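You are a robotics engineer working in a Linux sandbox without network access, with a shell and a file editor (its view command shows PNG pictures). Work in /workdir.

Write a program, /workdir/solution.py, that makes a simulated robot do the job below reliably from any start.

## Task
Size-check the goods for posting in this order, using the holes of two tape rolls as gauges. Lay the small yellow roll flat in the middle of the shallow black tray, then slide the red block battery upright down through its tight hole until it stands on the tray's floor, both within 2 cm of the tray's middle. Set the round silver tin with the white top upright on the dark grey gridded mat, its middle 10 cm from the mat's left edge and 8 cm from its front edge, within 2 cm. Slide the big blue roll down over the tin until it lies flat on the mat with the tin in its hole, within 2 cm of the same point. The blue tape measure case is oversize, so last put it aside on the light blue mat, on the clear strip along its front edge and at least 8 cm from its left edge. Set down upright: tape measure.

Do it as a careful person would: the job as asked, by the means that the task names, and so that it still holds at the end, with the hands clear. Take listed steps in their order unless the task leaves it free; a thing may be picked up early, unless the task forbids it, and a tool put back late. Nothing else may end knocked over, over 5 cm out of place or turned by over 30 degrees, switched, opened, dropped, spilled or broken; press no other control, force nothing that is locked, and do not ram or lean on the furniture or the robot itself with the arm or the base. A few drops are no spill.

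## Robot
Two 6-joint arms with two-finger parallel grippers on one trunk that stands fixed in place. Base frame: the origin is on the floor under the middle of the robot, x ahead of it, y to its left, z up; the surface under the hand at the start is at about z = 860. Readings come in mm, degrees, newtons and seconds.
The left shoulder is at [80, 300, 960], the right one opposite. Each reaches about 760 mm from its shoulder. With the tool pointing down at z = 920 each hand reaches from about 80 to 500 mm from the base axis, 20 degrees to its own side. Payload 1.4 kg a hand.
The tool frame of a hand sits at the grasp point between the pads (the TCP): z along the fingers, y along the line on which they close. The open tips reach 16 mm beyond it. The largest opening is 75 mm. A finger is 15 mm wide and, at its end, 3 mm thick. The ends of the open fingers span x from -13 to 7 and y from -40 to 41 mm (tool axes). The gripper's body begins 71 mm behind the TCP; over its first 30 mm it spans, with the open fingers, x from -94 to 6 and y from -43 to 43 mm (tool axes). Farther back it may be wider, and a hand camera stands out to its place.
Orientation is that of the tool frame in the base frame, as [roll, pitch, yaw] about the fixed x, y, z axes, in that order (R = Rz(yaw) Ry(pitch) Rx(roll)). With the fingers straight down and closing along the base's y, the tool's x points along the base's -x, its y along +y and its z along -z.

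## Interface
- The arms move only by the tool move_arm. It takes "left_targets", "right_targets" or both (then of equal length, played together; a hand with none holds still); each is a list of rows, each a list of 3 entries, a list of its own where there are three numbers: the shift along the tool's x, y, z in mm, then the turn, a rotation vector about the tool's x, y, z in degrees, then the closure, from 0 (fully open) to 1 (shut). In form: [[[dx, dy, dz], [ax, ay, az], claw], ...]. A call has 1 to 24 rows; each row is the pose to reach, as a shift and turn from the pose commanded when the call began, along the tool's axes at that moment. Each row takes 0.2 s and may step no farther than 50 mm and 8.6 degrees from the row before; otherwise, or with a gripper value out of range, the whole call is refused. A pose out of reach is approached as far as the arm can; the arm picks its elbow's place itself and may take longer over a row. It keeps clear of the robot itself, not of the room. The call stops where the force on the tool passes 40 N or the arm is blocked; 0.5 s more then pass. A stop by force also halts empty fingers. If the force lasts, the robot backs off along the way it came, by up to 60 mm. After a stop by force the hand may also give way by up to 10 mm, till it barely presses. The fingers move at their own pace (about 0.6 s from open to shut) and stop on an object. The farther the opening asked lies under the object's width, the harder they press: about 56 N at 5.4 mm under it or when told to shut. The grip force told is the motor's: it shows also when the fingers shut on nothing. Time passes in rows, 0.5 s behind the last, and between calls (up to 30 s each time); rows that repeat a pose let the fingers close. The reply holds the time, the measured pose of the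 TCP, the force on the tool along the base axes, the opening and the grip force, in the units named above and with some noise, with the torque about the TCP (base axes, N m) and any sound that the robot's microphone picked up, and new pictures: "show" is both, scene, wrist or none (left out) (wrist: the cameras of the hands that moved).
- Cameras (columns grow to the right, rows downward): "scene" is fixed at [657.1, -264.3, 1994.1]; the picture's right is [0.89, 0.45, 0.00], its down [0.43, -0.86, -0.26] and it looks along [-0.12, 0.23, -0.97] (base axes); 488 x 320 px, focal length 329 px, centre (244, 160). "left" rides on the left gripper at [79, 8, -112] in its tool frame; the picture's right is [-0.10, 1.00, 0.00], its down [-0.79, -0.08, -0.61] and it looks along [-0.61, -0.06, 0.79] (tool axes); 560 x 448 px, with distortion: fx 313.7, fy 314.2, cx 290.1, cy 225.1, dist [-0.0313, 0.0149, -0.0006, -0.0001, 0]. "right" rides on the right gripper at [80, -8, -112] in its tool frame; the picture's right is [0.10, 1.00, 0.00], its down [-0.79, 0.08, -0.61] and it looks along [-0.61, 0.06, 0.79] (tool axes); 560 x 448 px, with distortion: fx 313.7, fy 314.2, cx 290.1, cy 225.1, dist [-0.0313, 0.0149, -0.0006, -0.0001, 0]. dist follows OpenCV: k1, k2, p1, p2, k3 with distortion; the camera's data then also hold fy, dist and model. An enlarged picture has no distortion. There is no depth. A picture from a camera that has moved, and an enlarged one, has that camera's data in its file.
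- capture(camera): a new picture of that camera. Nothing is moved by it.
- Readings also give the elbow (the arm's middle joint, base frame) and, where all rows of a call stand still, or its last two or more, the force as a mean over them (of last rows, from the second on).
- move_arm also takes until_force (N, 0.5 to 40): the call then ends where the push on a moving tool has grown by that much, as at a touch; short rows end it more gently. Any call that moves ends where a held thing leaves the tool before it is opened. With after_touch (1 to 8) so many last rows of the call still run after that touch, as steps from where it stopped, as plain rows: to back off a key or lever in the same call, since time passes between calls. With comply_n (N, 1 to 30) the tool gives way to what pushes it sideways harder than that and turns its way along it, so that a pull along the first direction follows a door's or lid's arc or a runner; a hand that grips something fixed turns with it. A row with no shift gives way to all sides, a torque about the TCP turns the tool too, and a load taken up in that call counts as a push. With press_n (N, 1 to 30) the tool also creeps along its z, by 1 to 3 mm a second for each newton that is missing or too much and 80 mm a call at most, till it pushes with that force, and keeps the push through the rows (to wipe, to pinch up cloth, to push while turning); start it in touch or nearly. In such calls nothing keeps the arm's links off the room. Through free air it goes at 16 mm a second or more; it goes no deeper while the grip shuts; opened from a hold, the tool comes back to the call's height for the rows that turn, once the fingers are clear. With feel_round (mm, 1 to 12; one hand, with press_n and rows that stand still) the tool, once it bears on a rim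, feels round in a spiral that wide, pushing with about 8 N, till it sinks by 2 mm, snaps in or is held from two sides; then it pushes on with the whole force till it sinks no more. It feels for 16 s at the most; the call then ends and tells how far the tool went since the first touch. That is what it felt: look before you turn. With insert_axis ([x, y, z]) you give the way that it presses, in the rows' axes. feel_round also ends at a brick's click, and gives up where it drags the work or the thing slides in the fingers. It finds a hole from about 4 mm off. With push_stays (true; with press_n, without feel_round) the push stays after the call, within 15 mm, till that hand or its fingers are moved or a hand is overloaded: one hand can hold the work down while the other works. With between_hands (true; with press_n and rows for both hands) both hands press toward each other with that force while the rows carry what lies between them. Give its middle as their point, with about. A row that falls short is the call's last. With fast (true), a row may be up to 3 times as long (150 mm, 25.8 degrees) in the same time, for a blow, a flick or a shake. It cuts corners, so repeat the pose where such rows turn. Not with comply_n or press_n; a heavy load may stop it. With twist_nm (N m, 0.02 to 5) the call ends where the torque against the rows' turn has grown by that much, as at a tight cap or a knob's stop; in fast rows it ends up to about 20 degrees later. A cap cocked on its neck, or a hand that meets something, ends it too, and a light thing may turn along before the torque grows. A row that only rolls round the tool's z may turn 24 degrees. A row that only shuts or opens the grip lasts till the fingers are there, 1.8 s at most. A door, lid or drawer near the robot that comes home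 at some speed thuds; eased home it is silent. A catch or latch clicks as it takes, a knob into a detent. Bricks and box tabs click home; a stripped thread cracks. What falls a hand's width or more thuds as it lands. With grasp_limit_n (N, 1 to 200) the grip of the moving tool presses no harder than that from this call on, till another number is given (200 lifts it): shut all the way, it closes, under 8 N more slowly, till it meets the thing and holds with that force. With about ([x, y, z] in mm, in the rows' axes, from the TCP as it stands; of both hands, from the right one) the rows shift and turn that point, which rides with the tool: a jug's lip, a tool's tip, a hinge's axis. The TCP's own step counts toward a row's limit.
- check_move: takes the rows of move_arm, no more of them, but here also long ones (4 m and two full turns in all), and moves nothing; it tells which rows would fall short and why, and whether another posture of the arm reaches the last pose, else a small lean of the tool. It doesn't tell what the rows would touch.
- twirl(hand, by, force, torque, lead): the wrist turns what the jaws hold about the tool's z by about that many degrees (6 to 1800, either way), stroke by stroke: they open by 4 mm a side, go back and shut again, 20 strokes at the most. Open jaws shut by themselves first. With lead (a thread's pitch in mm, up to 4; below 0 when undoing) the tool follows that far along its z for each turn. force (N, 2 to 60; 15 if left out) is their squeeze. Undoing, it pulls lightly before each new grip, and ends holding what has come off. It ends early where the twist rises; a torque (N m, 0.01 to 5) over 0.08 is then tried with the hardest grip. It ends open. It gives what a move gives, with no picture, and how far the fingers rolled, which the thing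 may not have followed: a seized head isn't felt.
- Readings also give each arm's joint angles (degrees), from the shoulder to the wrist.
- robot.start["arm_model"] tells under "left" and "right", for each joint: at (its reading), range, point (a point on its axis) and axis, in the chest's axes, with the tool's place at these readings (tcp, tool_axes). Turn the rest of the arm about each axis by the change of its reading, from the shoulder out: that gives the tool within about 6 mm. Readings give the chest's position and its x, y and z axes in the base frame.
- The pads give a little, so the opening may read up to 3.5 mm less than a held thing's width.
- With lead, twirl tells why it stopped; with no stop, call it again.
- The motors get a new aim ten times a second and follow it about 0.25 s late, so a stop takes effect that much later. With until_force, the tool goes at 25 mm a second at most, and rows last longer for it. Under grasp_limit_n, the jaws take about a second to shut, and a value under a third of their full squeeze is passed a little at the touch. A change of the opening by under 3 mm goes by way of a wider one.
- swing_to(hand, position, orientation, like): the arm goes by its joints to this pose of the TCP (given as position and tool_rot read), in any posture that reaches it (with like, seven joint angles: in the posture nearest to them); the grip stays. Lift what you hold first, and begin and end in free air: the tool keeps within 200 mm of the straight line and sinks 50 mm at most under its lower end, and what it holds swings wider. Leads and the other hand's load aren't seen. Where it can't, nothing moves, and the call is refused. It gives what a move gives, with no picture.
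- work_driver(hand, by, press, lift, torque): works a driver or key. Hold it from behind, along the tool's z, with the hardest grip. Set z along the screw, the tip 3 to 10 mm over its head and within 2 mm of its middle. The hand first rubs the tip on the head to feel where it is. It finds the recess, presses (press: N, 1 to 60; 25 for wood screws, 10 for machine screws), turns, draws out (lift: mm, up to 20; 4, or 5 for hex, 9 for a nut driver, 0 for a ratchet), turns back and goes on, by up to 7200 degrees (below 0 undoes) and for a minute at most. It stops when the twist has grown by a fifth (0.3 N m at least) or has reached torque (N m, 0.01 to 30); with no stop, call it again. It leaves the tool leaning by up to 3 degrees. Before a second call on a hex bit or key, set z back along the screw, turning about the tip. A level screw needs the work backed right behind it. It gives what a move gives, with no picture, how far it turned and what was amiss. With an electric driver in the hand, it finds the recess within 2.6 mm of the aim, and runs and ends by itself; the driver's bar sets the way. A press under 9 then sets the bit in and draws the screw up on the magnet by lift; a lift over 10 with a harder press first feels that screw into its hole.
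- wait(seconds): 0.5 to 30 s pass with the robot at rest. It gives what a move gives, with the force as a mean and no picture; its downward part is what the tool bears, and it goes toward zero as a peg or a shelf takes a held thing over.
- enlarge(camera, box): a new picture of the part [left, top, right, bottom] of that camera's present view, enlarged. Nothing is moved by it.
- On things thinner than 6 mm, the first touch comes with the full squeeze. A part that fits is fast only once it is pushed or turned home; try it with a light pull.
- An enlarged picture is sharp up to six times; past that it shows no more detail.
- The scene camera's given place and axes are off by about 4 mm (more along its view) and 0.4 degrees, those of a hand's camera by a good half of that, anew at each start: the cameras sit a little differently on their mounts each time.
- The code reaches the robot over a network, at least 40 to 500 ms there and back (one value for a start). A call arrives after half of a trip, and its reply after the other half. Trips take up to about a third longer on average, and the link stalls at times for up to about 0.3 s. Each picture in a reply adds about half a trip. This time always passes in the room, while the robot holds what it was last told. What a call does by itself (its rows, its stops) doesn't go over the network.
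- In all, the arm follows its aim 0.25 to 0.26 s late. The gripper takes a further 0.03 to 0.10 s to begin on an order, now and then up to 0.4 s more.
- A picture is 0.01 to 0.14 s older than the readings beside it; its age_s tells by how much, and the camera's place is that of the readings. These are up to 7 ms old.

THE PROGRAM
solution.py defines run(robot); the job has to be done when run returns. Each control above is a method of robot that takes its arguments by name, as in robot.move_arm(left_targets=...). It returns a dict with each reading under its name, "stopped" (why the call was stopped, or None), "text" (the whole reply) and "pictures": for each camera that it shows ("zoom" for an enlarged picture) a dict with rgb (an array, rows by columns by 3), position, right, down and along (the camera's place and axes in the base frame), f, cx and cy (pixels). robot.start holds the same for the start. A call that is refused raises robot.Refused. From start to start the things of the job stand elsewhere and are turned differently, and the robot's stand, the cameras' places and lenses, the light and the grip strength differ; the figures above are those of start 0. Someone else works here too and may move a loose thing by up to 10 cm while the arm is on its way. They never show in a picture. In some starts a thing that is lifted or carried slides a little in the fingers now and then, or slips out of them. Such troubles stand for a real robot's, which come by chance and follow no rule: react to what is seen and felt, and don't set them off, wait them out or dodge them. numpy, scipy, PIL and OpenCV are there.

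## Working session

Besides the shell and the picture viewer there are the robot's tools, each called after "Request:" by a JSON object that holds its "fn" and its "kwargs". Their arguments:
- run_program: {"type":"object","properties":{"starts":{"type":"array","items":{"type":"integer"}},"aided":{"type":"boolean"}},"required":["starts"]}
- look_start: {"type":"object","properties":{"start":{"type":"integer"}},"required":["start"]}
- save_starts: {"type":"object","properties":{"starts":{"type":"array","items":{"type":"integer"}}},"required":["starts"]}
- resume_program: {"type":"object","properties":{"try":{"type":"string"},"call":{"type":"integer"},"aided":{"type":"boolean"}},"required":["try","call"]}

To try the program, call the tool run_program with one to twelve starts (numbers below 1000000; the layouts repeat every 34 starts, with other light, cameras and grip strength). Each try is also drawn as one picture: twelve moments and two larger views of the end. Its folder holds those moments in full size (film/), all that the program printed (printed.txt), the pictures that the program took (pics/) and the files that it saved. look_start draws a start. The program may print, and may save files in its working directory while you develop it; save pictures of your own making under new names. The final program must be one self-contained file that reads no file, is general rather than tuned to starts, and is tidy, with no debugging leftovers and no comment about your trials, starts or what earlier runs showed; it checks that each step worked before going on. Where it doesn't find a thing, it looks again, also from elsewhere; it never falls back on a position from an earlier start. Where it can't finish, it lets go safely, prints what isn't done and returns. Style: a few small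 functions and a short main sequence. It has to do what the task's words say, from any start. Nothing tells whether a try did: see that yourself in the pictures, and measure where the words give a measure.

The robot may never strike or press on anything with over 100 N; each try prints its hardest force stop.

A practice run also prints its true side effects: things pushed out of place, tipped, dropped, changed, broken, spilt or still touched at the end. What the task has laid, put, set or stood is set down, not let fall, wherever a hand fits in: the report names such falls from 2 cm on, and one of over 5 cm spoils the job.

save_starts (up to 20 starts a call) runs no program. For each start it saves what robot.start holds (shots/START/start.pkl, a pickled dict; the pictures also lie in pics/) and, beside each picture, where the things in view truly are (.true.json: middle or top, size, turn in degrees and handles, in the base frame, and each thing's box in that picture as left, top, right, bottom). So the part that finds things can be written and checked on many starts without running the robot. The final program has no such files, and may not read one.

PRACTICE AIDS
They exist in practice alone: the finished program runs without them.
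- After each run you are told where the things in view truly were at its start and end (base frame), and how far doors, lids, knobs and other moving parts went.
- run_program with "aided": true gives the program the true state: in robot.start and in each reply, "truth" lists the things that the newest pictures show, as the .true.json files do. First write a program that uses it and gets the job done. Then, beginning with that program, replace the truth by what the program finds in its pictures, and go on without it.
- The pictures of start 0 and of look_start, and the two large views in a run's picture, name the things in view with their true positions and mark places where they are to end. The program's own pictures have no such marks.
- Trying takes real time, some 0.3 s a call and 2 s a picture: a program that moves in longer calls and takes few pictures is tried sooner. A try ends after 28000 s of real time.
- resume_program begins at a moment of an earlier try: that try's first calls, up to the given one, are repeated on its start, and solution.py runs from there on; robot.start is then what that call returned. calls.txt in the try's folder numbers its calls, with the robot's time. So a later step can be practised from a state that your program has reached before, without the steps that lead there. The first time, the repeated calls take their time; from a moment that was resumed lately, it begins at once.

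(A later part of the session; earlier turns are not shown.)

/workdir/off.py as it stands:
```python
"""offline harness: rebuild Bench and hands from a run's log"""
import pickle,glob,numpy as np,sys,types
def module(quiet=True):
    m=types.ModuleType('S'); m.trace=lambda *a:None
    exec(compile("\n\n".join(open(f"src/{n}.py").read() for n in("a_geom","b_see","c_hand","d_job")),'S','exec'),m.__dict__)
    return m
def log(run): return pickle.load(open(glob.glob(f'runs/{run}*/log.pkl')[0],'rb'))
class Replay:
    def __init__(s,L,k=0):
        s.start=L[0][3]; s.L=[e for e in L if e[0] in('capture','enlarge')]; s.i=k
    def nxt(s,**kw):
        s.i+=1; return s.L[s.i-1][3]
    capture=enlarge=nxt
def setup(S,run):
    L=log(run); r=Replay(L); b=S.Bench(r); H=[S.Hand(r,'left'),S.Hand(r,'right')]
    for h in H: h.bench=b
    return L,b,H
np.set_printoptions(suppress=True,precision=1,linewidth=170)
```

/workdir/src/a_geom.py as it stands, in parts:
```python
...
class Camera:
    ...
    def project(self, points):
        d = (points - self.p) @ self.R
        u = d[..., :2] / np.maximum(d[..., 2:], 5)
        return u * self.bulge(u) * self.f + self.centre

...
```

Request:
{"fn": "run_program", "kwargs": {"starts": [9,12,15,16,17,18,19,20,21,23,24,25], "aided": true}}

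```text
start 9: the program ran to its end; ended at 434 s after 218 calls; force stops 0; side effects: none; picture: runs/013_start9/film.png
truly, at the start (base frame, mm): insulating tape middle [523.0, -102.0, 869.0], turned -26.0 degrees; antistatic tray top [530.0, 40.0, 863.0], turned -90.0 degrees; block battery middle [439.0, -185.0, 884.0], turned -133.0 degrees; alcohol pad tin middle [570.0, 316.0, 871.0], turned 143.0 degrees; gridded bench mat middle [844.0, 113.0, 861.0], turned -90.0 degrees; masking tape middle [514.0, 193.0, 872.0], turned -92.0 degrees; tape measure middle [536.0, -327.0, 893.0], turned -93.0 degrees; blue mat front top [677.0, 25.0, 864.0], turned -90.0 degrees; fine screwdriver middle [621.0, -326.0, 865.0], turned 92.0 degrees; fine screwdriver middle [638.0, -330.0, 865.0], turned 90.0 degrees; fine screwdriver middle [655.0, -334.0, 865.0], turned 88.0 degrees; antistatic tray middle [530.0, 40.0, 871.0], turned -90.0 degrees; solder reel middle [692.0, -355.0, 873.0], turned -90.0 degrees; green test board middle [735.0, -285.0, 865.0], turned -86.0 degrees; four-port controller board middle [726.0, 126.0, 882.0], turned -90.0 degrees; iron cord middle [747.0, -474.0, 867.0]
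truly, at the end (base frame, mm): insulating tape middle [534.0, 44.0, 873.0], turned -28.0 degrees; antistatic tray top [530.0, 40.0, 863.0], turned -90.0 degrees; block battery middle [535.0, 45.0, 888.0], turned -145.0 degrees; alcohol pad tin middle [700.0, 309.0, 873.0], turned 136.0 degrees; gridded bench mat middle [844.0, 113.0, 861.0], turned -90.0 degrees; masking tape middle [699.0, 313.0, 874.0], turned -69.0 degrees; tape measure middle [683.0, -76.0, 897.0], turned -128.0 degrees; blue mat front top [677.0, 25.0, 864.0], turned -90.0 degrees; cleaning cloth middle [468.0, 818.0, 861.0], its own corners [[382.0, 893.0, 861.0], [393.0, 736.0, 861.0], [550.0, 745.0, 861.0], [539.0, 902.0, 861.0]], 100% lying open
truly, parts that move: disc hub turns from 0 (shut) to 360 (open) degrees: -0 at the start, -0 to -0 on the way, -0 at the end; fan push switch slides from 0 (shut) to 3 (open) mm: -0 at the start, -0 to -0 on the way, -0 at the end; fan rotor turns from 0 (shut) to 360 (open) degrees: 0 at the start, 0 to 0 on the way, 0 at the end; reset lever turns from 0 (shut) to 22 (open) degrees: -0 at the start, -0 to -0 on the way, -0 at the end
86 the tin does not seem to be where it was
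218 all things are in place
calls 218 clock 428.9 cpu 68

start 12: the program ran to its end; ended at 381 s after 248 calls; force stops 0; side effects: none; picture: runs/013_start12/film.png
truly, at the start (base frame, mm): insulating tape middle [497.0, -145.0, 869.0], turned 95.0 degrees; antistatic tray top [480.0, -10.0, 863.0], turned -90.0 degrees; block battery middle [445.0, -226.0, 884.0], turned 6.0 degrees; alcohol pad tin middle [468.0, 282.0, 871.0], turned 171.0 degrees; gridded bench mat middle [794.0, 63.0, 861.0], turned -90.0 degrees; masking tape middle [480.0, 180.0, 872.0], turned -90.0 degrees; tape measure middle [509.0, -336.0, 893.0], turned -8.0 degrees; blue mat front top [627.0, -25.0, 864.0], turned -90.0 degrees; fine screwdriver middle [571.0, -376.0, 865.0], turned 92.0 degrees; fine screwdriver middle [588.0, -380.0, 865.0], turned 90.0 degrees; fine screwdriver middle [605.0, -384.0, 865.0], turned 88.0 degrees; supply lead plug middle [638.0, 400.0, 863.0], turned -90.0 degrees; solder reel middle [642.0, -405.0, 873.0], turned -90.0 degrees; green test board middle [685.0, -335.0, 865.0], turned -86.0 degrees; antistatic tray middle [480.0, -10.0, 871.0], turned -90.0 degrees; reset lever middle [670.0, 129.0, 894.0], turned to -0.0 degrees (shut 0.0, open 22.0)
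truly, at the end (base frame, mm): insulating tape middle [481.0, -7.0, 873.0], turned 80.0 degrees; antistatic tray top [480.0, -10.0, 863.0], turned -90.0 degrees; block battery middle [482.0, -7.0, 888.0], turned 35.0 degrees; alcohol pad tin middle [648.0, 259.0, 873.0], turned -146.0 degrees; gridded bench mat middle [794.0, 63.0, 861.0], turned -90.0 degrees; masking tape middle [647.0, 263.0, 874.0], turned -78.0 degrees; tape measure middle [634.0, -125.0, 898.0], turned 66.0 degrees; blue mat front top [627.0, -24.0, 864.0], turned -90.0 degrees; antistatic brush middle [590.0, 620.0, 868.0], turned 0.0 degrees
truly, parts that move: reset lever turns from 0 (shut) to 22 (open) degrees: -0 at the start, -0 to -0 on the way, -0 at the end; disc hub turns from 0 (shut) to 360 (open) degrees: -0 at the start, -0 to -0 on the way, -0 at the end; fan rotor turns from 0 (shut) to 360 (open) degrees: 0 at the start, 0 to 0 on the way, 0 at the end; fan push switch slides from 0 (shut) to 3 (open) mm: -0 at the start, -0 to -0 on the way, -0 at the end
177 the right hand is held up
183 the right hand is held up
188 the right hand is held up
193 the right hand is held up
248 all things are in place
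calls 248 clock 378.8 cpu 67

start 15: the program ran to its end; ended at 873 s after 525 calls; force stops 0; side effects: none; picture: runs/013_start15/film.png
truly, at the start (base frame, mm): insulating tape middle [491.0, -178.0, 869.0], turned -58.0 degrees; antistatic tray top [480.0, -10.0, 863.0], turned -90.0 degrees; block battery middle [520.0, -262.0, 884.0], turned -177.0 degrees; alcohol pad tin middle [462.0, 319.0, 871.0], turned -160.0 degrees; gridded bench mat middle [794.0, 63.0, 861.0], turned -90.0 degrees; masking tape middle [465.0, 158.0, 872.0], turned -8.0 degrees; tape measure middle [445.0, -334.0, 893.0], turned -51.0 degrees; blue mat front top [627.0, -25.0, 864.0], turned -90.0 degrees; fine screwdriver middle [571.0, -376.0, 865.0], turned 92.0 degrees; fine screwdriver middle [588.0, -380.0, 865.0], turned 90.0 degrees; fine screwdriver middle [605.0, -384.0, 865.0], turned 88.0 degrees; antistatic tray middle [480.0, -10.0, 871.0], turned -90.0 degrees; four-port controller board middle [676.0, 76.0, 882.0], turned -90.0 degrees; solder reel middle [642.0, -405.0, 873.0], turned -90.0 degrees; antistatic brush middle [590.0, 620.0, 868.0], turned 0.0 degrees; supply lead middle [716.0, 499.0, 863.0]
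truly, at the end (base frame, mm): insulating tape middle [478.0, -9.0, 873.0], turned -55.0 degrees; antistatic tray top [480.0, -10.0, 863.0], turned -90.0 degrees; block battery middle [479.0, -7.0, 888.0], turned -145.0 degrees; alcohol pad tin middle [648.0, 261.0, 873.0], turned -166.0 degrees; gridded bench mat middle [794.0, 63.0, 861.0], turned -90.0 degrees; masking tape middle [645.0, 266.0, 874.0], turned 19.0 degrees; tape measure middle [556.0, -262.0, 895.0], turned 30.0 degrees; blue mat front top [627.0, -23.0, 864.0], turned -90.0 degrees; cleaning cloth middle [418.0, 768.0, 861.0], its own corners [[332.0, 843.0, 861.0], [343.0, 686.0, 861.0], [500.0, 695.0, 861.0], [489.0, 852.0, 861.0]], 100% lying open
truly, parts that move: disc hub turns from 0 (shut) to 360 (open) degrees: -0 at the start, -0 to -0 on the way, -0 at the end; fan push switch slides from 0 (shut) to 3 (open) mm: -0 at the start, -0 to -0 on the way, -0 at the end; reset lever turns from 0 (shut) to 22 (open) degrees: -0 at the start, -0 to -0 on the way, -0 at the end; fan rotor turns from 0 (shut) to 360 (open) degrees: 0 at the start, 0 to 0 on the way, 0 at the end
188 the right hand is held up
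199 the right hand is held up
204 the right hand is held up
209 the right hand is held up
243 the right arm was stopped: stopped in row 18 (right hand): the held thing left the tool; the commanded pose is now the measured one
268 the tape measure does not seem to be where it was
292 the tape measure does not seem to be where it was
336 the tape measure was missed
381 the tape measure was missed
424 the tape measure was missed
467 the tape measure was missed
511 the tape measure was missed
525 not in place: tape measure
calls 525 clock 871.6 cpu 193

start 16: the program ran to its end; ended at 337 s after 208 calls; force stops 0; side effects: none; picture: runs/013_start16/film.png
truly, at the start (base frame, mm): insulating tape middle [484.0, -142.0, 869.0], turned 101.0 degrees; antistatic tray top [480.0, -10.0, 863.0], turned -90.0 degrees; block battery middle [428.0, -254.0, 884.0], turned -81.0 degrees; alcohol pad tin middle [520.0, 337.0, 871.0], turned 170.0 degrees; gridded bench mat middle [794.0, 63.0, 861.0], turned -90.0 degrees; masking tape middle [498.0, 152.0, 872.0], turned -99.0 degrees; tape measure middle [498.0, -306.0, 893.0], turned -4.0 degrees; blue mat front top [627.0, -25.0, 864.0], turned -90.0 degrees; supply lead plug middle [638.0, 400.0, 863.0], turned -90.0 degrees; fine screwdriver middle [571.0, -376.0, 865.0], turned 92.0 degrees; fine screwdriver middle [588.0, -380.0, 865.0], turned 90.0 degrees; fine screwdriver middle [605.0, -384.0, 865.0], turned 88.0 degrees; antistatic tray middle [480.0, -10.0, 871.0], turned -90.0 degrees; four-port controller board middle [676.0, 76.0, 882.0], turned -90.0 degrees; solder reel middle [642.0, -405.0, 873.0], turned -90.0 degrees; supply lead middle [716.0, 499.0, 863.0]
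truly, at the end (base frame, mm): insulating tape middle [480.0, -8.0, 873.0], turned 71.0 degrees; antistatic tray top [480.0, -10.0, 863.0], turned -90.0 degrees; block battery middle [482.0, -7.0, 888.0], turned -55.0 degrees; alcohol pad tin middle [647.0, 263.0, 873.0], turned -173.0 degrees; gridded bench mat middle [794.0, 63.0, 861.0], turned -90.0 degrees; masking tape middle [648.0, 269.0, 874.0], turned -87.0 degrees; tape measure middle [626.0, -122.0, 897.0], turned 71.0 degrees; blue mat front top [627.0, -25.0, 864.0], turned -90.0 degrees
truly, parts that move: disc hub turns from 0 (shut) to 360 (open) degrees: -0 at the start, -0 to -0 on the way, -0 at the end; fan rotor turns from 0 (shut) to 360 (open) degrees: 0 at the start, 0 to 0 on the way, 0 at the end; fan push switch slides from 0 (shut) to 3 (open) mm: -0 at the start, -0 to -0 on the way, -0 at the end; reset lever turns from 0 (shut) to 22 (open) degrees: -0 at the start, -0 to -0 on the way, -0 at the end
91 the tin does not seem to be where it was
208 all things are in place
calls 208 clock 333.8 cpu 65

start 17: the program ran to its end; ended at 316 s after 219 calls; force stops 0; side effects: none; picture: runs/013_start17/film.png
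truly, at the start (base frame, mm): insulating tape middle [496.0, -199.0, 869.0], turned 53.0 degrees; antistatic tray top [480.0, -60.0, 863.0], turned -90.0 degrees; block battery middle [419.0, -250.0, 884.0], turned 102.0 degrees; alcohol pad tin middle [494.0, 251.0, 871.0], turned 103.0 degrees; gridded bench mat middle [794.0, 13.0, 861.0], turned -90.0 degrees; masking tape middle [496.0, 102.0, 872.0], turned 83.0 degrees; tape measure middle [478.0, -377.0, 893.0], turned -58.0 degrees; blue mat front top [627.0, -75.0, 864.0], turned -90.0 degrees; antistatic tray middle [480.0, -60.0, 871.0], turned -90.0 degrees; fine screwdriver middle [571.0, -426.0, 865.0], turned 92.0 degrees; fine screwdriver middle [588.0, -430.0, 865.0], turned 90.0 degrees; fine screwdriver middle [605.0, -434.0, 865.0], turned 88.0 degrees; antistatic brush middle [590.0, 570.0, 868.0], turned 0.0 degrees; reset lever middle [670.0, 79.0, 894.0], turned to -0.0 degrees (shut 0.0, open 22.0); supply lead middle [716.0, 449.0, 863.0]; solder reel middle [642.0, -455.0, 873.0], turned -90.0 degrees
truly, at the end (base frame, mm): insulating tape middle [483.0, -58.0, 873.0], turned 69.0 degrees; antistatic tray top [480.0, -60.0, 863.0], turned -90.0 degrees; block battery middle [483.0, -58.0, 888.0], turned 120.0 degrees; alcohol pad tin middle [651.0, 211.0, 873.0], turned 139.0 degrees; gridded bench mat middle [794.0, 13.0, 861.0], turned -90.0 degrees; masking tape middle [650.0, 214.0, 874.0], turned 114.0 degrees; tape measure middle [630.0, -178.0, 897.0], turned 66.0 degrees; blue mat front top [627.0, -75.0, 864.0], turned -90.0 degrees; cleaning cloth middle [418.0, 718.0, 861.0], its own corners [[332.0, 793.0, 861.0], [343.0, 636.0, 861.0], [500.0, 645.0, 861.0], [489.0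, 802.0, 861.0]], 100% lying open
truly, parts that move: reset lever turns from 0 (shut) to 22 (open) degrees: -0 at the start, -0 to -0 on the way, -0 at the end; disc hub turns from 0 (shut) to 360 (open) degrees: -0 at the start, -0 to -0 on the way, -0 at the end; fan rotor turns from 0 (shut) to 360 (open) degrees: 0 at the start, 0 to 0 on the way, 0 at the end; fan push switch slides from 0 (shut) to 3 (open) mm: -0 at the start, -0 to -0 on the way, -0 at the end
95 the tin does not seem to be where it was
219 all things are in place
calls 219 clock 315.0 cpu 69

start 18: the program ran to its end; ended at 316 s after 209 calls; force stops 0; side effects: none; picture: runs/013_start18/film.png
truly, at the start (base frame, mm): insulating tape middle [473.0, -124.0, 869.0], turned 28.0 degrees; antistatic tray top [480.0, 40.0, 863.0], turned -90.0 degrees; block battery middle [522.0, -229.0, 884.0], turned -173.0 degrees; alcohol pad tin middle [466.0, 391.0, 871.0], turned 147.0 degrees; gridded bench mat middle [794.0, 113.0, 861.0], turned -90.0 degrees; masking tape middle [489.0, 222.0, 872.0], turned -136.0 degrees; tape measure middle [506.0, -361.0, 893.0], turned -81.0 degrees; blue mat front top [627.0, 25.0, 864.0], turned -90.0 degrees; fine screwdriver middle [571.0, -326.0, 865.0], turned 92.0 degrees; fine screwdriver middle [588.0, -330.0, 865.0], turned 90.0 degrees; fine screwdriver middle [605.0, -334.0, 865.0], turned 88.0 degrees; solder reel middle [642.0, -355.0, 873.0], turned -90.0 degrees; antistatic tray middle [480.0, 40.0, 871.0], turned -90.0 degrees; supply lead plug middle [638.0, 450.0, 863.0], turned -90.0 degrees; green test board middle [685.0, -285.0, 865.0], turned -86.0 degrees; four-port controller board middle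 [676.0, 126.0, 882.0], turned -90.0 degrees
truly, at the end (base frame, mm): insulating tape middle [479.0, 41.0, 873.0], turned 30.0 degrees; antistatic tray top [480.0, 40.0, 863.0], turned -90.0 degrees; block battery middle [480.0, 42.0, 888.0], turned -140.0 degrees; alcohol pad tin middle [652.0, 312.0, 873.0], turned 135.0 degrees; gridded bench mat middle [794.0, 113.0, 861.0], turned -90.0 degrees; masking tape middle [649.0, 317.0, 874.0], turned -129.0 degrees; tape measure middle [630.0, -79.0, 897.0], turned 67.0 degrees; blue mat front top [627.0, 25.0, 864.0], turned -90.0 degrees
truly, parts that move: disc hub turns from 0 (shut) to 360 (open) degrees: -0 at the start, -0 to -0 on the way, -0 at the end; fan push switch slides from 0 (shut) to 3 (open) mm: -0 at the start, -0 to -0 on the way, -0 at the end; fan rotor turns from 0 (shut) to 360 (open) degrees: 0 at the start, 0 to 0 on the way, 0 at the end; reset lever turns from 0 (shut) to 22 (open) degrees: -0 at the start, -0 to -0 on the way, -0 at the end
209 all things are in place
calls 209 clock 313.2 cpu 58

start 19: the program ran to its end; ended at 652 s after 502 calls; force stops 0; side effects: none; picture: runs/013_start19/film.png
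truly, at the start (base frame, mm): insulating tape middle [472.0, -138.0, 869.0], turned 5.0 degrees; antistatic tray top [480.0, -10.0, 863.0], turned -90.0 degrees; block battery middle [396.0, -200.0, 884.0], turned 145.0 degrees; alcohol pad tin middle [461.0, 289.0, 871.0], turned -6.0 degrees; gridded bench mat middle [794.0, 63.0, 861.0], turned -90.0 degrees; masking tape middle [483.0, 160.0, 872.0], turned 89.0 degrees; tape measure middle [467.0, -394.0, 893.0], turned 143.0 degrees; blue mat front top [627.0, -25.0, 864.0], turned -90.0 degrees; fine screwdriver middle [571.0, -376.0, 865.0], turned 92.0 degrees; fine screwdriver middle [588.0, -380.0, 865.0], turned 90.0 degrees; fine screwdriver middle [605.0, -384.0, 865.0], turned 88.0 degrees; solder reel middle [642.0, -405.0, 873.0], turned -90.0 degrees; green test board middle [685.0, -335.0, 865.0], turned -86.0 degrees; antistatic tray middle [480.0, -10.0, 871.0], turned -90.0 degrees; four-port controller board middle [676.0, 76.0, 882.0], turned -90.0 degrees; iron cord middle [697.0, -524.0, 867.0]
truly, at the end (base frame, mm): insulating tape middle [478.0, -12.0, 873.0], turned -43.0 degrees; antistatic tray top [480.0, -10.0, 863.0], turned -90.0 degrees; block battery middle [480.0, -10.0, 888.0], turned 124.0 degrees; alcohol pad tin middle [629.0, 258.0, 873.0], turned -9.0 degrees; gridded bench mat middle [794.0, 63.0, 861.0], turned -90.0 degrees; masking tape middle [626.0, 255.0, 874.0], turned 103.0 degrees; tape measure middle [455.0, -397.0, 893.0], turned 168.0 degrees; blue mat front top [627.0, -25.0, 864.0], turned -90.0 degrees; cleaning cloth middle [418.0, 768.0, 861.0], its own corners [[332.0, 843.0, 861.0], [343.0, 686.0, 861.0], [500.0, 695.0, 861.0], [489.0, 852.0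, 861.0]], 100% lying open
truly, parts that move: disc hub turns from 0 (shut) to 360 (open) degrees: -0 at the start, -0 to -0 on the way, -0 at the end; reset lever turns from 0 (shut) to 22 (open) degrees: -0 at the start, -0 to -0 on the way, -0 at the end; fan push switch slides from 0 (shut) to 3 (open) mm: -0 at the start, -0 to -0 on the way, -0 at the end; fan rotor turns from 0 (shut) to 360 (open) degrees: 0 at the start, 0 to 0 on the way, 0 at the end
363 the right hand is held up
368 the right hand is held up
373 the right hand is held up
378 the right hand is held up
502 not in place: tape measure
calls 502 clock 650.9 cpu 119

start 20: the program ran to its end; ended at 783 s after 575 calls; force stops 0; side effects: tape measure tipped; tape measure was dropped, not set down; tape measure was let fall 7 cm into its place; picture: runs/013_start20/film.png
truly, at the start (base frame, mm): insulating tape middle [476.0, -175.0, 869.0], turned -45.0 degrees; antistatic tray top [480.0, -10.0, 863.0], turned -90.0 degrees; block battery middle [520.0, -266.0, 884.0], turned 46.0 degrees; alcohol pad tin middle [472.0, 349.0, 871.0], turned -99.0 degrees; gridded bench mat middle [794.0, 63.0, 861.0], turned -90.0 degrees; masking tape middle [454.0, 151.0, 872.0], turned -175.0 degrees; tape measure middle [485.0, -331.0, 893.0], turned -156.0 degrees; blue mat front top [627.0, -25.0, 864.0], turned -90.0 degrees; fine screwdriver middle [571.0, -376.0, 865.0], turned 92.0 degrees; fine screwdriver middle [588.0, -380.0, 865.0], turned 90.0 degrees; fine screwdriver middle [605.0, -384.0, 865.0], turned 88.0 degrees; supply lead plug middle [638.0, 400.0, 863.0], turned -90.0 degrees; solder reel middle [642.0, -405.0, 873.0], turned -90.0 degrees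; green test board middle [685.0, -335.0, 865.0], turned -86.0 degrees; antistatic tray middle [480.0, -10.0, 871.0], turned -90.0 degrees; four-port controller board middle [676.0, 76.0, 882.0], turned -90.0 degrees
truly, at the end (base frame, mm): insulating tape middle [483.0, -8.0, 873.0], turned -42.0 degrees; antistatic tray top [480.0, -10.0, 863.0], turned -90.0 degrees; block battery middle [484.0, -7.0, 888.0], turned 34.0 degrees; alcohol pad tin middle [604.0, 248.0, 873.0], turned -111.0 degrees; gridded bench mat middle [794.0, 63.0, 861.0], turned -90.0 degrees; masking tape middle [605.0, 245.0, 874.0], turned -155.0 degrees; tape measure middle [471.0, -302.0, 876.0], turned -129.0 degrees; blue mat front top [627.0, -25.0, 864.0], turned -90.0 degrees
truly, parts that move: disc hub turns from 0 (shut) to 360 (open) degrees: -0 at the start, -0 to -0 on the way, -0 at the end; fan push switch slides from 0 (shut) to 3 (open) mm: -0 at the start, -0 to -0 on the way, -0 at the end; reset lever turns from 0 (shut) to 22 (open) degrees: -0 at the start, -0 to -0 on the way, -0 at the end; fan rotor turns from 0 (shut) to 360 (open) degrees: 0 at the start, 0 to 0 on the way, 0 at the end; tip heat dial turns from 0 (shut) to 240 (open) degrees: 0 at the start, 0 to 0 on the way, 0 at the end
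171 the blue roll does not seem to be where it was
251 the right arm was stopped: stopped in row 1 (right hand): the held thing left the tool; the commanded pose is now the measured one
271 the tape measure does not seem to be where it was
312 the tape measure was missed
356 the tape measure was missed
396 the tape measure was missed
437 the tape measure was missed
477 the tape measure was missed
517 the tape measure was missed
557 the tape measure was missed
575 not in place: tape measure
calls 575 clock 779.0 cpu 121

start 21: the program ran to its end; ended at 899 s after 491 calls; force stops 0; side effects: none; picture: runs/013_start21/film.png
truly, at the start (base frame, mm): insulating tape middle [507.0, -173.0, 869.0], turned -94.0 degrees; antistatic tray top [480.0, -10.0, 863.0], turned -90.0 degrees; block battery middle [402.0, -301.0, 884.0], turned 173.0 degrees; alcohol pad tin middle [506.0, 294.0, 871.0], turned 175.0 degrees; gridded bench mat middle [794.0, 63.0, 861.0], turned -90.0 degrees; masking tape middle [480.0, 180.0, 872.0], turned -90.0 degrees; tape measure middle [462.0, -287.0, 893.0], turned 94.0 degrees; blue mat front top [627.0, -25.0, 864.0], turned -90.0 degrees; supply lead plug middle [638.0, 400.0, 863.0], turned -90.0 degrees; fine screwdriver middle [571.0, -376.0, 865.0], turned 92.0 degrees; fine screwdriver middle [588.0, -380.0, 865.0], turned 90.0 degrees; fine screwdriver middle [605.0, -384.0, 865.0], turned 88.0 degrees; reset lever middle [670.0, 129.0, 894.0], turned to -0.0 degrees (shut 0.0, open 22.0); antistatic tray middle [480.0, -10.0, 871.0], turned -90.0 degrees; four-port controller board middle [676.0, 76.0, 882.0], turned -90.0 degrees; solder reel middle [642.0, -405.0, 873.0], turned -90.0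 degrees
truly, at the end (base frame, mm): insulating tape middle [482.0, -9.0, 873.0], turned -89.0 degrees; antistatic tray top [480.0, -10.0, 863.0], turned -90.0 degrees; block battery middle [482.0, -8.0, 888.0], turned -145.0 degrees; alcohol pad tin middle [612.0, 252.0, 873.0], turned 159.0 degrees; gridded bench mat middle [794.0, 63.0, 861.0], turned -90.0 degrees; masking tape middle [612.0, 249.0, 874.0], turned -96.0 degrees; tape measure middle [451.0, -297.0, 893.0], turned -179.0 degrees; blue mat front top [627.0, -25.0, 864.0], turned -90.0 degrees
truly, parts that move: reset lever turns from 0 (shut) to 22 (open) degrees: -0 at the start, -0 to -0 on the way, -0 at the end; disc hub turns from 0 (shut) to 360 (open) degrees: -0 at the start, -0 to -0 on the way, -0 at the end; fan push switch slides from 0 (shut) to 3 (open) mm: -0 at the start, -0 to -0 on the way, -0 at the end; fan rotor turns from 0 (shut) to 360 (open) degrees: 0 at the start, 0 to 0 on the way, 0 at the end
94 the tin does not seem to be where it was
491 not in place: tape measure
calls 491 clock 890.3 cpu 116

start 23: the program ran to its end; ended at 341 s after 214 calls; force stops 0; side effects: none; picture: runs/013_start23/film.png
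truly, at the start (base frame, mm): insulating tape middle [497.0, -149.0, 869.0], turned -49.0 degrees; antistatic tray top [480.0, -10.0, 863.0], turned -90.0 degrees; block battery middle [363.0, -252.0, 884.0], turned 98.0 degrees; alcohol pad tin middle [470.0, 340.0, 871.0], turned 113.0 degrees; gridded bench mat middle [794.0, 63.0, 861.0], turned -90.0 degrees; masking tape middle [467.0, 163.0, 872.0], turned 63.0 degrees; tape measure middle [468.0, -428.0, 893.0], turned -64.0 degrees; blue mat front top [627.0, -25.0, 864.0], turned -90.0 degrees; fine screwdriver middle [571.0, -376.0, 865.0], turned 92.0 degrees; fine screwdriver middle [588.0, -380.0, 865.0], turned 90.0 degrees; fine screwdriver middle [605.0, -384.0, 865.0], turned 88.0 degrees; solder reel middle [642.0, -405.0, 873.0], turned -90.0 degrees; green test board middle [685.0, -335.0, 865.0], turned -86.0 degrees; antistatic tray middle [480.0, -10.0, 871.0], turned -90.0 degrees; four-port controller board middle [676.0, 76.0, 882.0], turned -90.0 degrees; iron cord middle [697.0, -524.0, 867.0]
truly, at the end (base frame, mm): insulating tape middle [478.0, -9.0, 873.0], turned -49.0 degrees; antistatic tray top [480.0, -10.0, 863.0], turned -90.0 degrees; block battery middle [479.0, -9.0, 888.0], turned 126.0 degrees; alcohol pad tin middle [651.0, 260.0, 873.0], turned 104.0 degrees; gridded bench mat middle [794.0, 63.0, 861.0], turned -90.0 degrees; masking tape middle [649.0, 256.0, 874.0], turned 77.0 degrees; tape measure middle [630.0, -128.0, 897.0], turned 66.0 degrees; blue mat front top [627.0, -25.0, 864.0], turned -90.0 degrees; cleaning cloth middle [418.0, 768.0, 861.0], its own corners [[332.0, 843.0, 861.0], [343.0, 686.0, 861.0], [500.0, 695.0, 861.0], [489.0, 852.0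, 861.0]], 100% lying open
truly, parts that move: disc hub turns from 0 (shut) to 360 (open) degrees: -0 at the start, -0 to -0 on the way, -0 at the end; fan push switch slides from 0 (shut) to 3 (open) mm: -0 at the start, -0 to -0 on the way, -0 at the end; fan rotor turns from 0 (shut) to 360 (open) degrees: 0 at the start, 0 to 0 on the way, 0 at the end; reset lever turns from 0 (shut) to 22 (open) degrees: -0 at the start, -0 to -0 on the way, -0 at the end
214 all things are in place
calls 214 clock 337.9 cpu 61

start 24: the program ran to its end; ended at 292 s after 200 calls; force stops 0; side effects: none; picture: runs/013_start24/film.png
truly, at the start (base frame, mm): insulating tape middle [474.0, -153.0, 869.0], turned 156.0 degrees; antistatic tray top [480.0, -10.0, 863.0], turned -90.0 degrees; block battery middle [371.0, -200.0, 884.0], turned -35.0 degrees; alcohol pad tin middle [504.0, 345.0, 871.0], turned -113.0 degrees; gridded bench mat middle [794.0, 63.0, 861.0], turned -90.0 degrees; masking tape middle [471.0, 196.0, 872.0], turned -69.0 degrees; tape measure middle [499.0, -400.0, 893.0], turned 19.0 degrees; blue mat front top [627.0, -25.0, 864.0], turned -90.0 degrees; fine screwdriver middle [571.0, -376.0, 865.0], turned 92.0 degrees; fine screwdriver middle [588.0, -380.0, 865.0], turned 90.0 degrees; fine screwdriver middle [605.0, -384.0, 865.0], turned 88.0 degrees; solder reel middle [642.0, -405.0, 873.0], turned -90.0 degrees; green test board middle [685.0, -335.0, 865.0], turned -86.0 degrees; antistatic tray middle [480.0, -10.0, 871.0], turned -90.0 degrees; four-port controller board middle [676.0, 76.0, 882.0], turned -90.0 degrees; iron cord middle [697.0, -524.0, 867.0]
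truly, at the end (base frame, mm): insulating tape middle [482.0, -9.0, 873.0], turned 156.0 degrees; antistatic tray top [480.0, -10.0, 863.0], turned -90.0 degrees; block battery middle [484.0, -7.0, 888.0], turned -55.0 degrees; alcohol pad tin middle [651.0, 261.0, 873.0], turned -123.0 degrees; gridded bench mat middle [794.0, 63.0, 861.0], turned -90.0 degrees; masking tape middle [648.0, 266.0, 874.0], turned -44.0 degrees; tape measure middle [633.0, -120.0, 898.0], turned 70.0 degrees; blue mat front top [627.0, -25.0, 864.0], turned -90.0 degrees; cleaning cloth middle [418.0, 768.0, 861.0], its own corners [[332.0, 843.0, 861.0], [343.0, 686.0, 861.0], [500.0, 695.0, 861.0], [489.0, 852.0, 861.0]], 100% lying open
truly, parts that move: disc hub turns from 0 (shut) to 360 (open) degrees: -0 at the start, -0 to -0 on the way, -0 at the end; fan rotor turns from 0 (shut) to 360 (open) degrees: 0 at the start, 0 to 0 on the way, 0 at the end; reset lever turns from 0 (shut) to 22 (open) degrees: -0 at the start, -0 to -0 on the way, -0 at the end; fan push switch slides from 0 (shut) to 3 (open) mm: -0 at the start, -0 to -0 on the way, -0 at the end
200 all things are in place
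calls 200 clock 290.1 cpu 57

start 25: the program ran to its end; ended at 359 s after 196 calls; force stops 0; side effects: none; picture: runs/013_start25/film.png
truly, at the start (base frame, mm): insulating tape middle [527.0, -200.0, 869.0], turned 157.0 degrees; antistatic tray top [530.0, -60.0, 863.0], turned -90.0 degrees; block battery middle [531.0, -279.0, 884.0], turned 51.0 degrees; alcohol pad tin middle [520.0, 286.0, 871.0], turned -111.0 degrees; gridded bench mat middle [844.0, 13.0, 861.0], turned -90.0 degrees; masking tape middle [544.0, 121.0, 872.0], turned 82.0 degrees; tape measure middle [514.0, -464.0, 893.0], turned -144.0 degrees; blue mat front top [677.0, -75.0, 864.0], turned -90.0 degrees; fine screwdriver middle [621.0, -426.0, 865.0], turned 92.0 degrees; antistatic tray middle [530.0, -60.0, 871.0], turned -90.0 degrees; fine screwdriver middle [638.0, -430.0, 865.0], turned 90.0 degrees; supply lead plug middle [688.0, 350.0, 863.0], turned -90.0 degrees; fine screwdriver middle [655.0, -434.0, 865.0], turned 88.0 degrees; solder reel middle [692.0, -455.0, 873.0], turned -90.0 degrees; green test board middle [735.0, -385.0, 865.0], turned -86.0 degrees; antistatic brush middle [640.0, 570.0, 868.0], turned 0.0 degrees
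truly, at the end (base frame, mm): insulating tape middle [527.0, -59.0, 873.0], turned 171.0 degrees; antistatic tray top [531.0, -60.0, 863.0], turned -90.0 degrees; block battery middle [529.0, -57.0, 888.0], turned 116.0 degrees; alcohol pad tin middle [700.0, 210.0, 873.0], turned -116.0 degrees; gridded bench mat middle [844.0, 13.0, 861.0], turned -90.0 degrees; masking tape middle [701.0, 205.0, 874.0], turned 96.0 degrees; tape measure middle [681.0, -178.0, 897.0], turned -130.0 degrees; blue mat front top [677.0, -75.0, 864.0], turned -90.0 degrees
truly, parts that move: disc hub turns from 0 (shut) to 360 (open) degrees: -0 at the start, -0 to -0 on the way, -0 at the end; reset lever turns from 0 (shut) to 22 (open) degrees: -0 at the start, -0 to -0 on the way, -0 at the end; fan push switch slides from 0 (shut) to 3 (open) mm: -0 at the start, -0 to -0 on the way, -0 at the end; fan rotor turns from 0 (shut) to 360 (open) degrees: 0 at the start, 0 to 0 on the way, 0 at the end
196 all things are in place
calls 196 clock 353.9 cpu 62
```

```bash
cd /workdir
grep -H " point " runs/013_start*/trace.txt | cut -c10-120; cat > t17.py <<'E'
from off import *
import cv2
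S=module(); V=[]
for run in sys.argv[1:]:
    L,b,H=setup(S,run); del L
    im=np.clip(b.view.rgb,0,255).astype(np.uint8)[:,:,::-1].copy(); im[b.clutter]=im[b.clutter]//2+np.uint8([0,0,100])
    for m in (b.grey_mat,b.blue_mat):
        a,c=(tuple(b.view.project(x).astype(int).tolist()) for x in m[:2]); cv2.line(im,a,c,(0,255,0),2)
    V.append(cv2.resize(im[:500,100:1100],None,fx=.7,fy=.7,interpolation=cv2.INTER_AREA))
V+=[V[0]*0]*(len(V)%2)
cv2.imwrite('v/a.png',np.vstack([np.hstack(V[i:i+2]) for i in range(0,len(V),2)]))
E
python3 t17.py 013_start19 013_start20 013_start21 013_start15
```

```text
start12/trace.txt:  13 point [638.7 264.  862. ] blue [ 589.5 -166.5  864. ]
start15/trace.txt:  14 point [659.5 260.1 862. ] blue [ 607.8 -171.2  864. ]
start16/trace.txt:  13 point [637.2 259.  862. ] blue [ 592.8 -172.2  864. ]
start17/trace.txt:  13 point [654.1 214.8 862. ] blue [ 606.5 -215.9  864. ]
start18/trace.txt:  13 point [643.1 312.8 862. ] blue [ 595.8 -117.6  864. ]
start19/trace.txt:  14 point [627.3 261.9 862. ] blue [ 600.4 -162.4  864. ]
start20/trace.txt:  17 point [606.8 244.5 862. ] blue [ 602.8 -172.4  864. ]
start21/trace.txt:  14 point [606.7 254.  862. ] blue [ 596.9 -166.6  864. ]
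start23/trace.txt:  13 point [657.6 256.4 862. ] blue [ 605.7 -171.   864. ]
start24/trace.txt:  13 point [651.9 262.7 862. ] blue [ 604.5 -166.1  864. ]
start25/trace.txt:  13 point [693.6 219.  862. ] blue [ 649.2 -213.8  864. ]
start9/trace.txt:  11 point [700.1 294.2 862. ] blue [ 650.9 -129.1  864. ]
```

View /workdir/v/a.png

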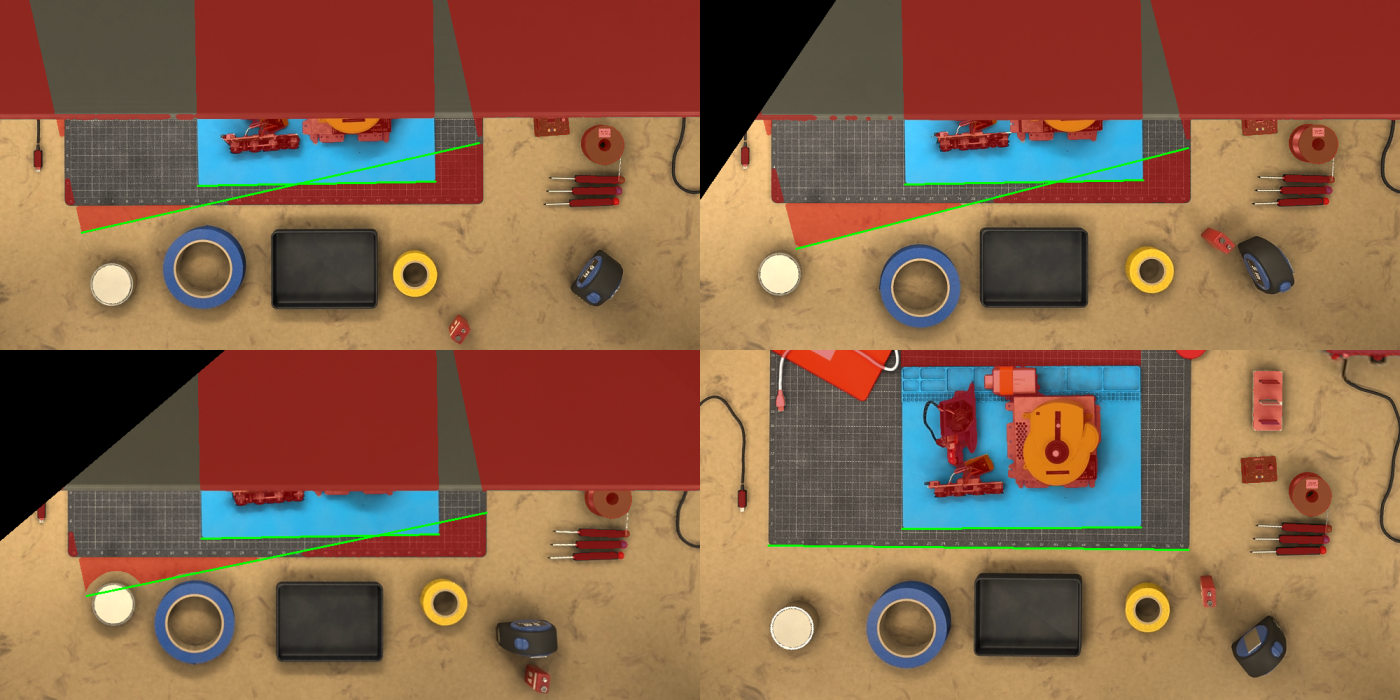

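```bash
cd /workdir; ls; ls runs | tail -30; wc -l src/*.py; cat src/a_geom.py
```

```text
__pycache__
an1.py
an2.py
base.py
cache
cache.py
cache2
cache2.py
dev.py
e1.py
e2.py
e3.py
e4.py
e5.py
ed.py
ev.py
ev2.py
exp1.py
exp2.py
exp3.py
jd.py
jfit.py
kin.py
lag.py
lag2.py
lag3.pkl
lag3.py
lag4.py
mk.sh
off.py
pics
res1.pkl
runs
sheet.py
shots
sim0.py
sim1.py
solution.py
src
src_v1
src_v2
start0
t1.py
t10.py
t11.py
t12.py
t13.py
t14.py
t15.py
t16.py
t17.py
t18.py
t19.py
t2.py
t20.py
t3.py
t4.py
t5.py
t6.py
t7.py
t8.py
t9.py
tab.py
tr.sh
v
vis.py
010_start0
010_start1
010_start2
010_start4
011_start14
011_start22
011_start4
011_start5
011_start8
011_start9
012_start11
012_start14
012_start22
012_start5
012_start6
012_start7
012_start8
012_start9
013_start12
013_start15
013_start16
013_start17
013_start18
013_start19
013_start20
013_start21
013_start23
013_start24
013_start25
013_start9
  145 src/a_geom.py
  346 src/b_see.py
  239 src/c_hand.py
  265 src/d_job.py
  995 total
"""Gauges a battery and a tin with two tape rolls and puts the oversize tape measure aside.

The scene camera gives a top view of the bench. Hand pictures are matched to that view to get the
true pose of a hand, and the outlines of the things are fitted in both. Units are mm and degrees.
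"""
import copy

import cv2
import numpy as np
from scipy import ndimage
from scipy.optimize import lsq_linear
from scipy.spatial.transform import Rotation

BENCH, TRAY_FLOOR, GREY_MAT, BLUE_MAT = 860.0, 863.0, 862.0, 864.0
NEAR, FAR, RIGHT, LEFT = 260, 860, -620, 560
WORK_AREA = (320, 800, -530, 470)
WOOD = np.array([170.0, 135.0, 88.0])
UP = np.array([0.0, 0.0, 1.0])


class Trouble(Exception):
    """A step went otherwise than planned."""


# ---------------------------------------------------------------- geometry

def turn(vector):
    return cv2.Rodrigues(np.radians(np.asarray(vector, float)))[0]


def turn_of(R):
    return Rotation.from_matrix(R).as_rotvec(degrees=True)


def wrap(angle, period=360):
    return (angle + period / 2) % period - period / 2


def bearing(v):
    return np.degrees(np.arctan2(v[1], v[0]))


def apart(a, b):
    return np.hypot(a[0] - b[0], a[1] - b[1])


def aim(heading, tilt):
    """Tool axes with level jaws, the fingers leaning from straight down toward the heading."""
    return turn(heading * UP) @ turn([0, -tilt, 0]) @ np.diag([-1.0, 1.0, -1.0])


def angles_of(R):
    heading = bearing(R[:, 1]) - 90
    finger = turn(-heading * UP) @ R[:, 2]
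    return heading, np.degrees(np.arctan2(finger[0], -finger[2]))


def prism(length, width, radius, heights):
    """Corner points of an upright block with rounded edges; a cylinder at the largest radius."""
    a = np.radians(np.arange(0, 360, 7.5) + 3.75)
    x = np.sign(np.cos(a)) * (length / 2 - radius) + radius * np.cos(a)
    y = np.sign(np.sin(a)) * (width / 2 - radius) + radius * np.sin(a)
    return np.vstack([np.column_stack([x, y, np.full_like(x, z)]) for z in heights])


def case_points():
    """The tape measure: an arch with a raised disc on either side."""
    c, s = np.cos(np.radians(np.arange(0, 360, 10))), np.sin(np.radians(np.arange(0, 360, 10)))
    arch = [*zip(34.2 * np.sign(c[:19]) * np.abs(c[:19]) ** 0.75, 23.7 + 42.8 * s[:19]), (-34.2, 0), (34.2, 0)]
    return np.array([[x, y, z] for side, half in ((arch, 14.8), (zip(26 * c, 30 + 26 * s), 18.6))
                     for x, z in side for y in (-half, half)])


def finger_points(opening, side):
    """Corners of a finger in the tool frame."""
    corners = [(7, 16, 3), (-8, 16, 3), (-50, -37, 20), (7, -60, 28), (-60, -60, 28)]
    return np.array([[x, side * (opening / 2 + t), z] for x, z, thick in corners for t in (0, thick)])


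def hand_points(opening):
    """Points on the edges of the fingers, the gripper's body and its camera, in the tool frame."""
    edges = [np.linspace(f[i], f[j], 14) for f in (finger_points(opening, 1), finger_points(opening, -1))
             for i, j in ((0, 6), (1, 7), (2, 4), (3, 5), (1, 3))]
    body = [[x, y, z] for x in (-94, -45, 7) for y in np.linspace(-60, 60, 7) for z in (-57, -100)]
    box = np.array([[a, b, c] for a in (-14, 0, 14) for b in (-22, -7, 7, 22) for c in (-28, -14, 0)])
    camera = box @ turn([0, -37.7, 0]).T + [80, 0, -112]
    return np.vstack([*edges, body, camera])


class Camera:
    """A picture with its place, axes and lens."""

    def __init__(self, shot):
        self.rgb = shot["rgb"].astype(np.float32)
        self.p = np.array(shot["position"], float)
        self.R = Rotation.from_matrix(np.column_stack([shot["right"], shot["down"], shot["along"]])).as_matrix()
        self.f = np.array([shot["f"], shot.get("fy", shot["f"])])
        self.centre = np.array([shot["cx"], shot["cy"]]) - 0.5
        self.k = np.array(shot.get("dist", [0, 0]))
        self.free = np.ones(self.rgb.shape[:2], bool)

    def placed(self, p, R):
        other = copy.copy(self)
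        other.p, other.R = p, R
        return other

    def bulge(self, u):
        r2 = np.minimum((u ** 2).sum(-1, keepdims=True), 2)
        return 1 + self.k[0] * r2 + self.k[1] * r2 ** 2

    def project(self, points):
        d = (points - self.p) @ self.R
        u = d[..., :2] / np.maximum(d[..., 2:], 5)
        return u * self.bulge(u) * self.f + self.centre

    def rays(self, pixels):
        u = seen = (pixels - self.centre) / self.f
        for _ in range(3):
            u = seen / self.bulge(u)
        return np.concatenate([u, np.ones_like(u[..., :1])], -1) @ self.R.T

    def on_level(self, rays, z):
        return self.p + rays * (z - self.p[2]) / np.minimum(rays[..., 2:], -0.01)

    def pixels(self):
        rows, columns = self.free.shape
        return np.dstack(np.meshgrid(np.arange(columns), np.arange(rows))).astype(float)

    def covered(self, points, grow=0):
        """The pixels that a convex body takes up."""
        mask = np.zeros(self.free.shape, np.uint8)
        cv2.fillConvexPoly(mask, cv2.convexHull(np.round(self.project(points)).astype(np.int32)), 1)
        return grown(mask, grow)


def grown(mask, by):
    """A mask widened by so many pixels, or narrowed for a negative number."""
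    disc = cv2.getStructuringElement(cv2.MORPH_ELLIPSE, (2 * abs(int(by)) + 1,) * 2)
    return (cv2.dilate if by > 0 else cv2.erode)(mask.astype(np.uint8), disc) > 0


def sample(image, pixels, mode=cv2.INTER_LINEAR):
    return cv2.remap(image.astype(np.float32), pixels.astype(np.float32), None, mode)
```

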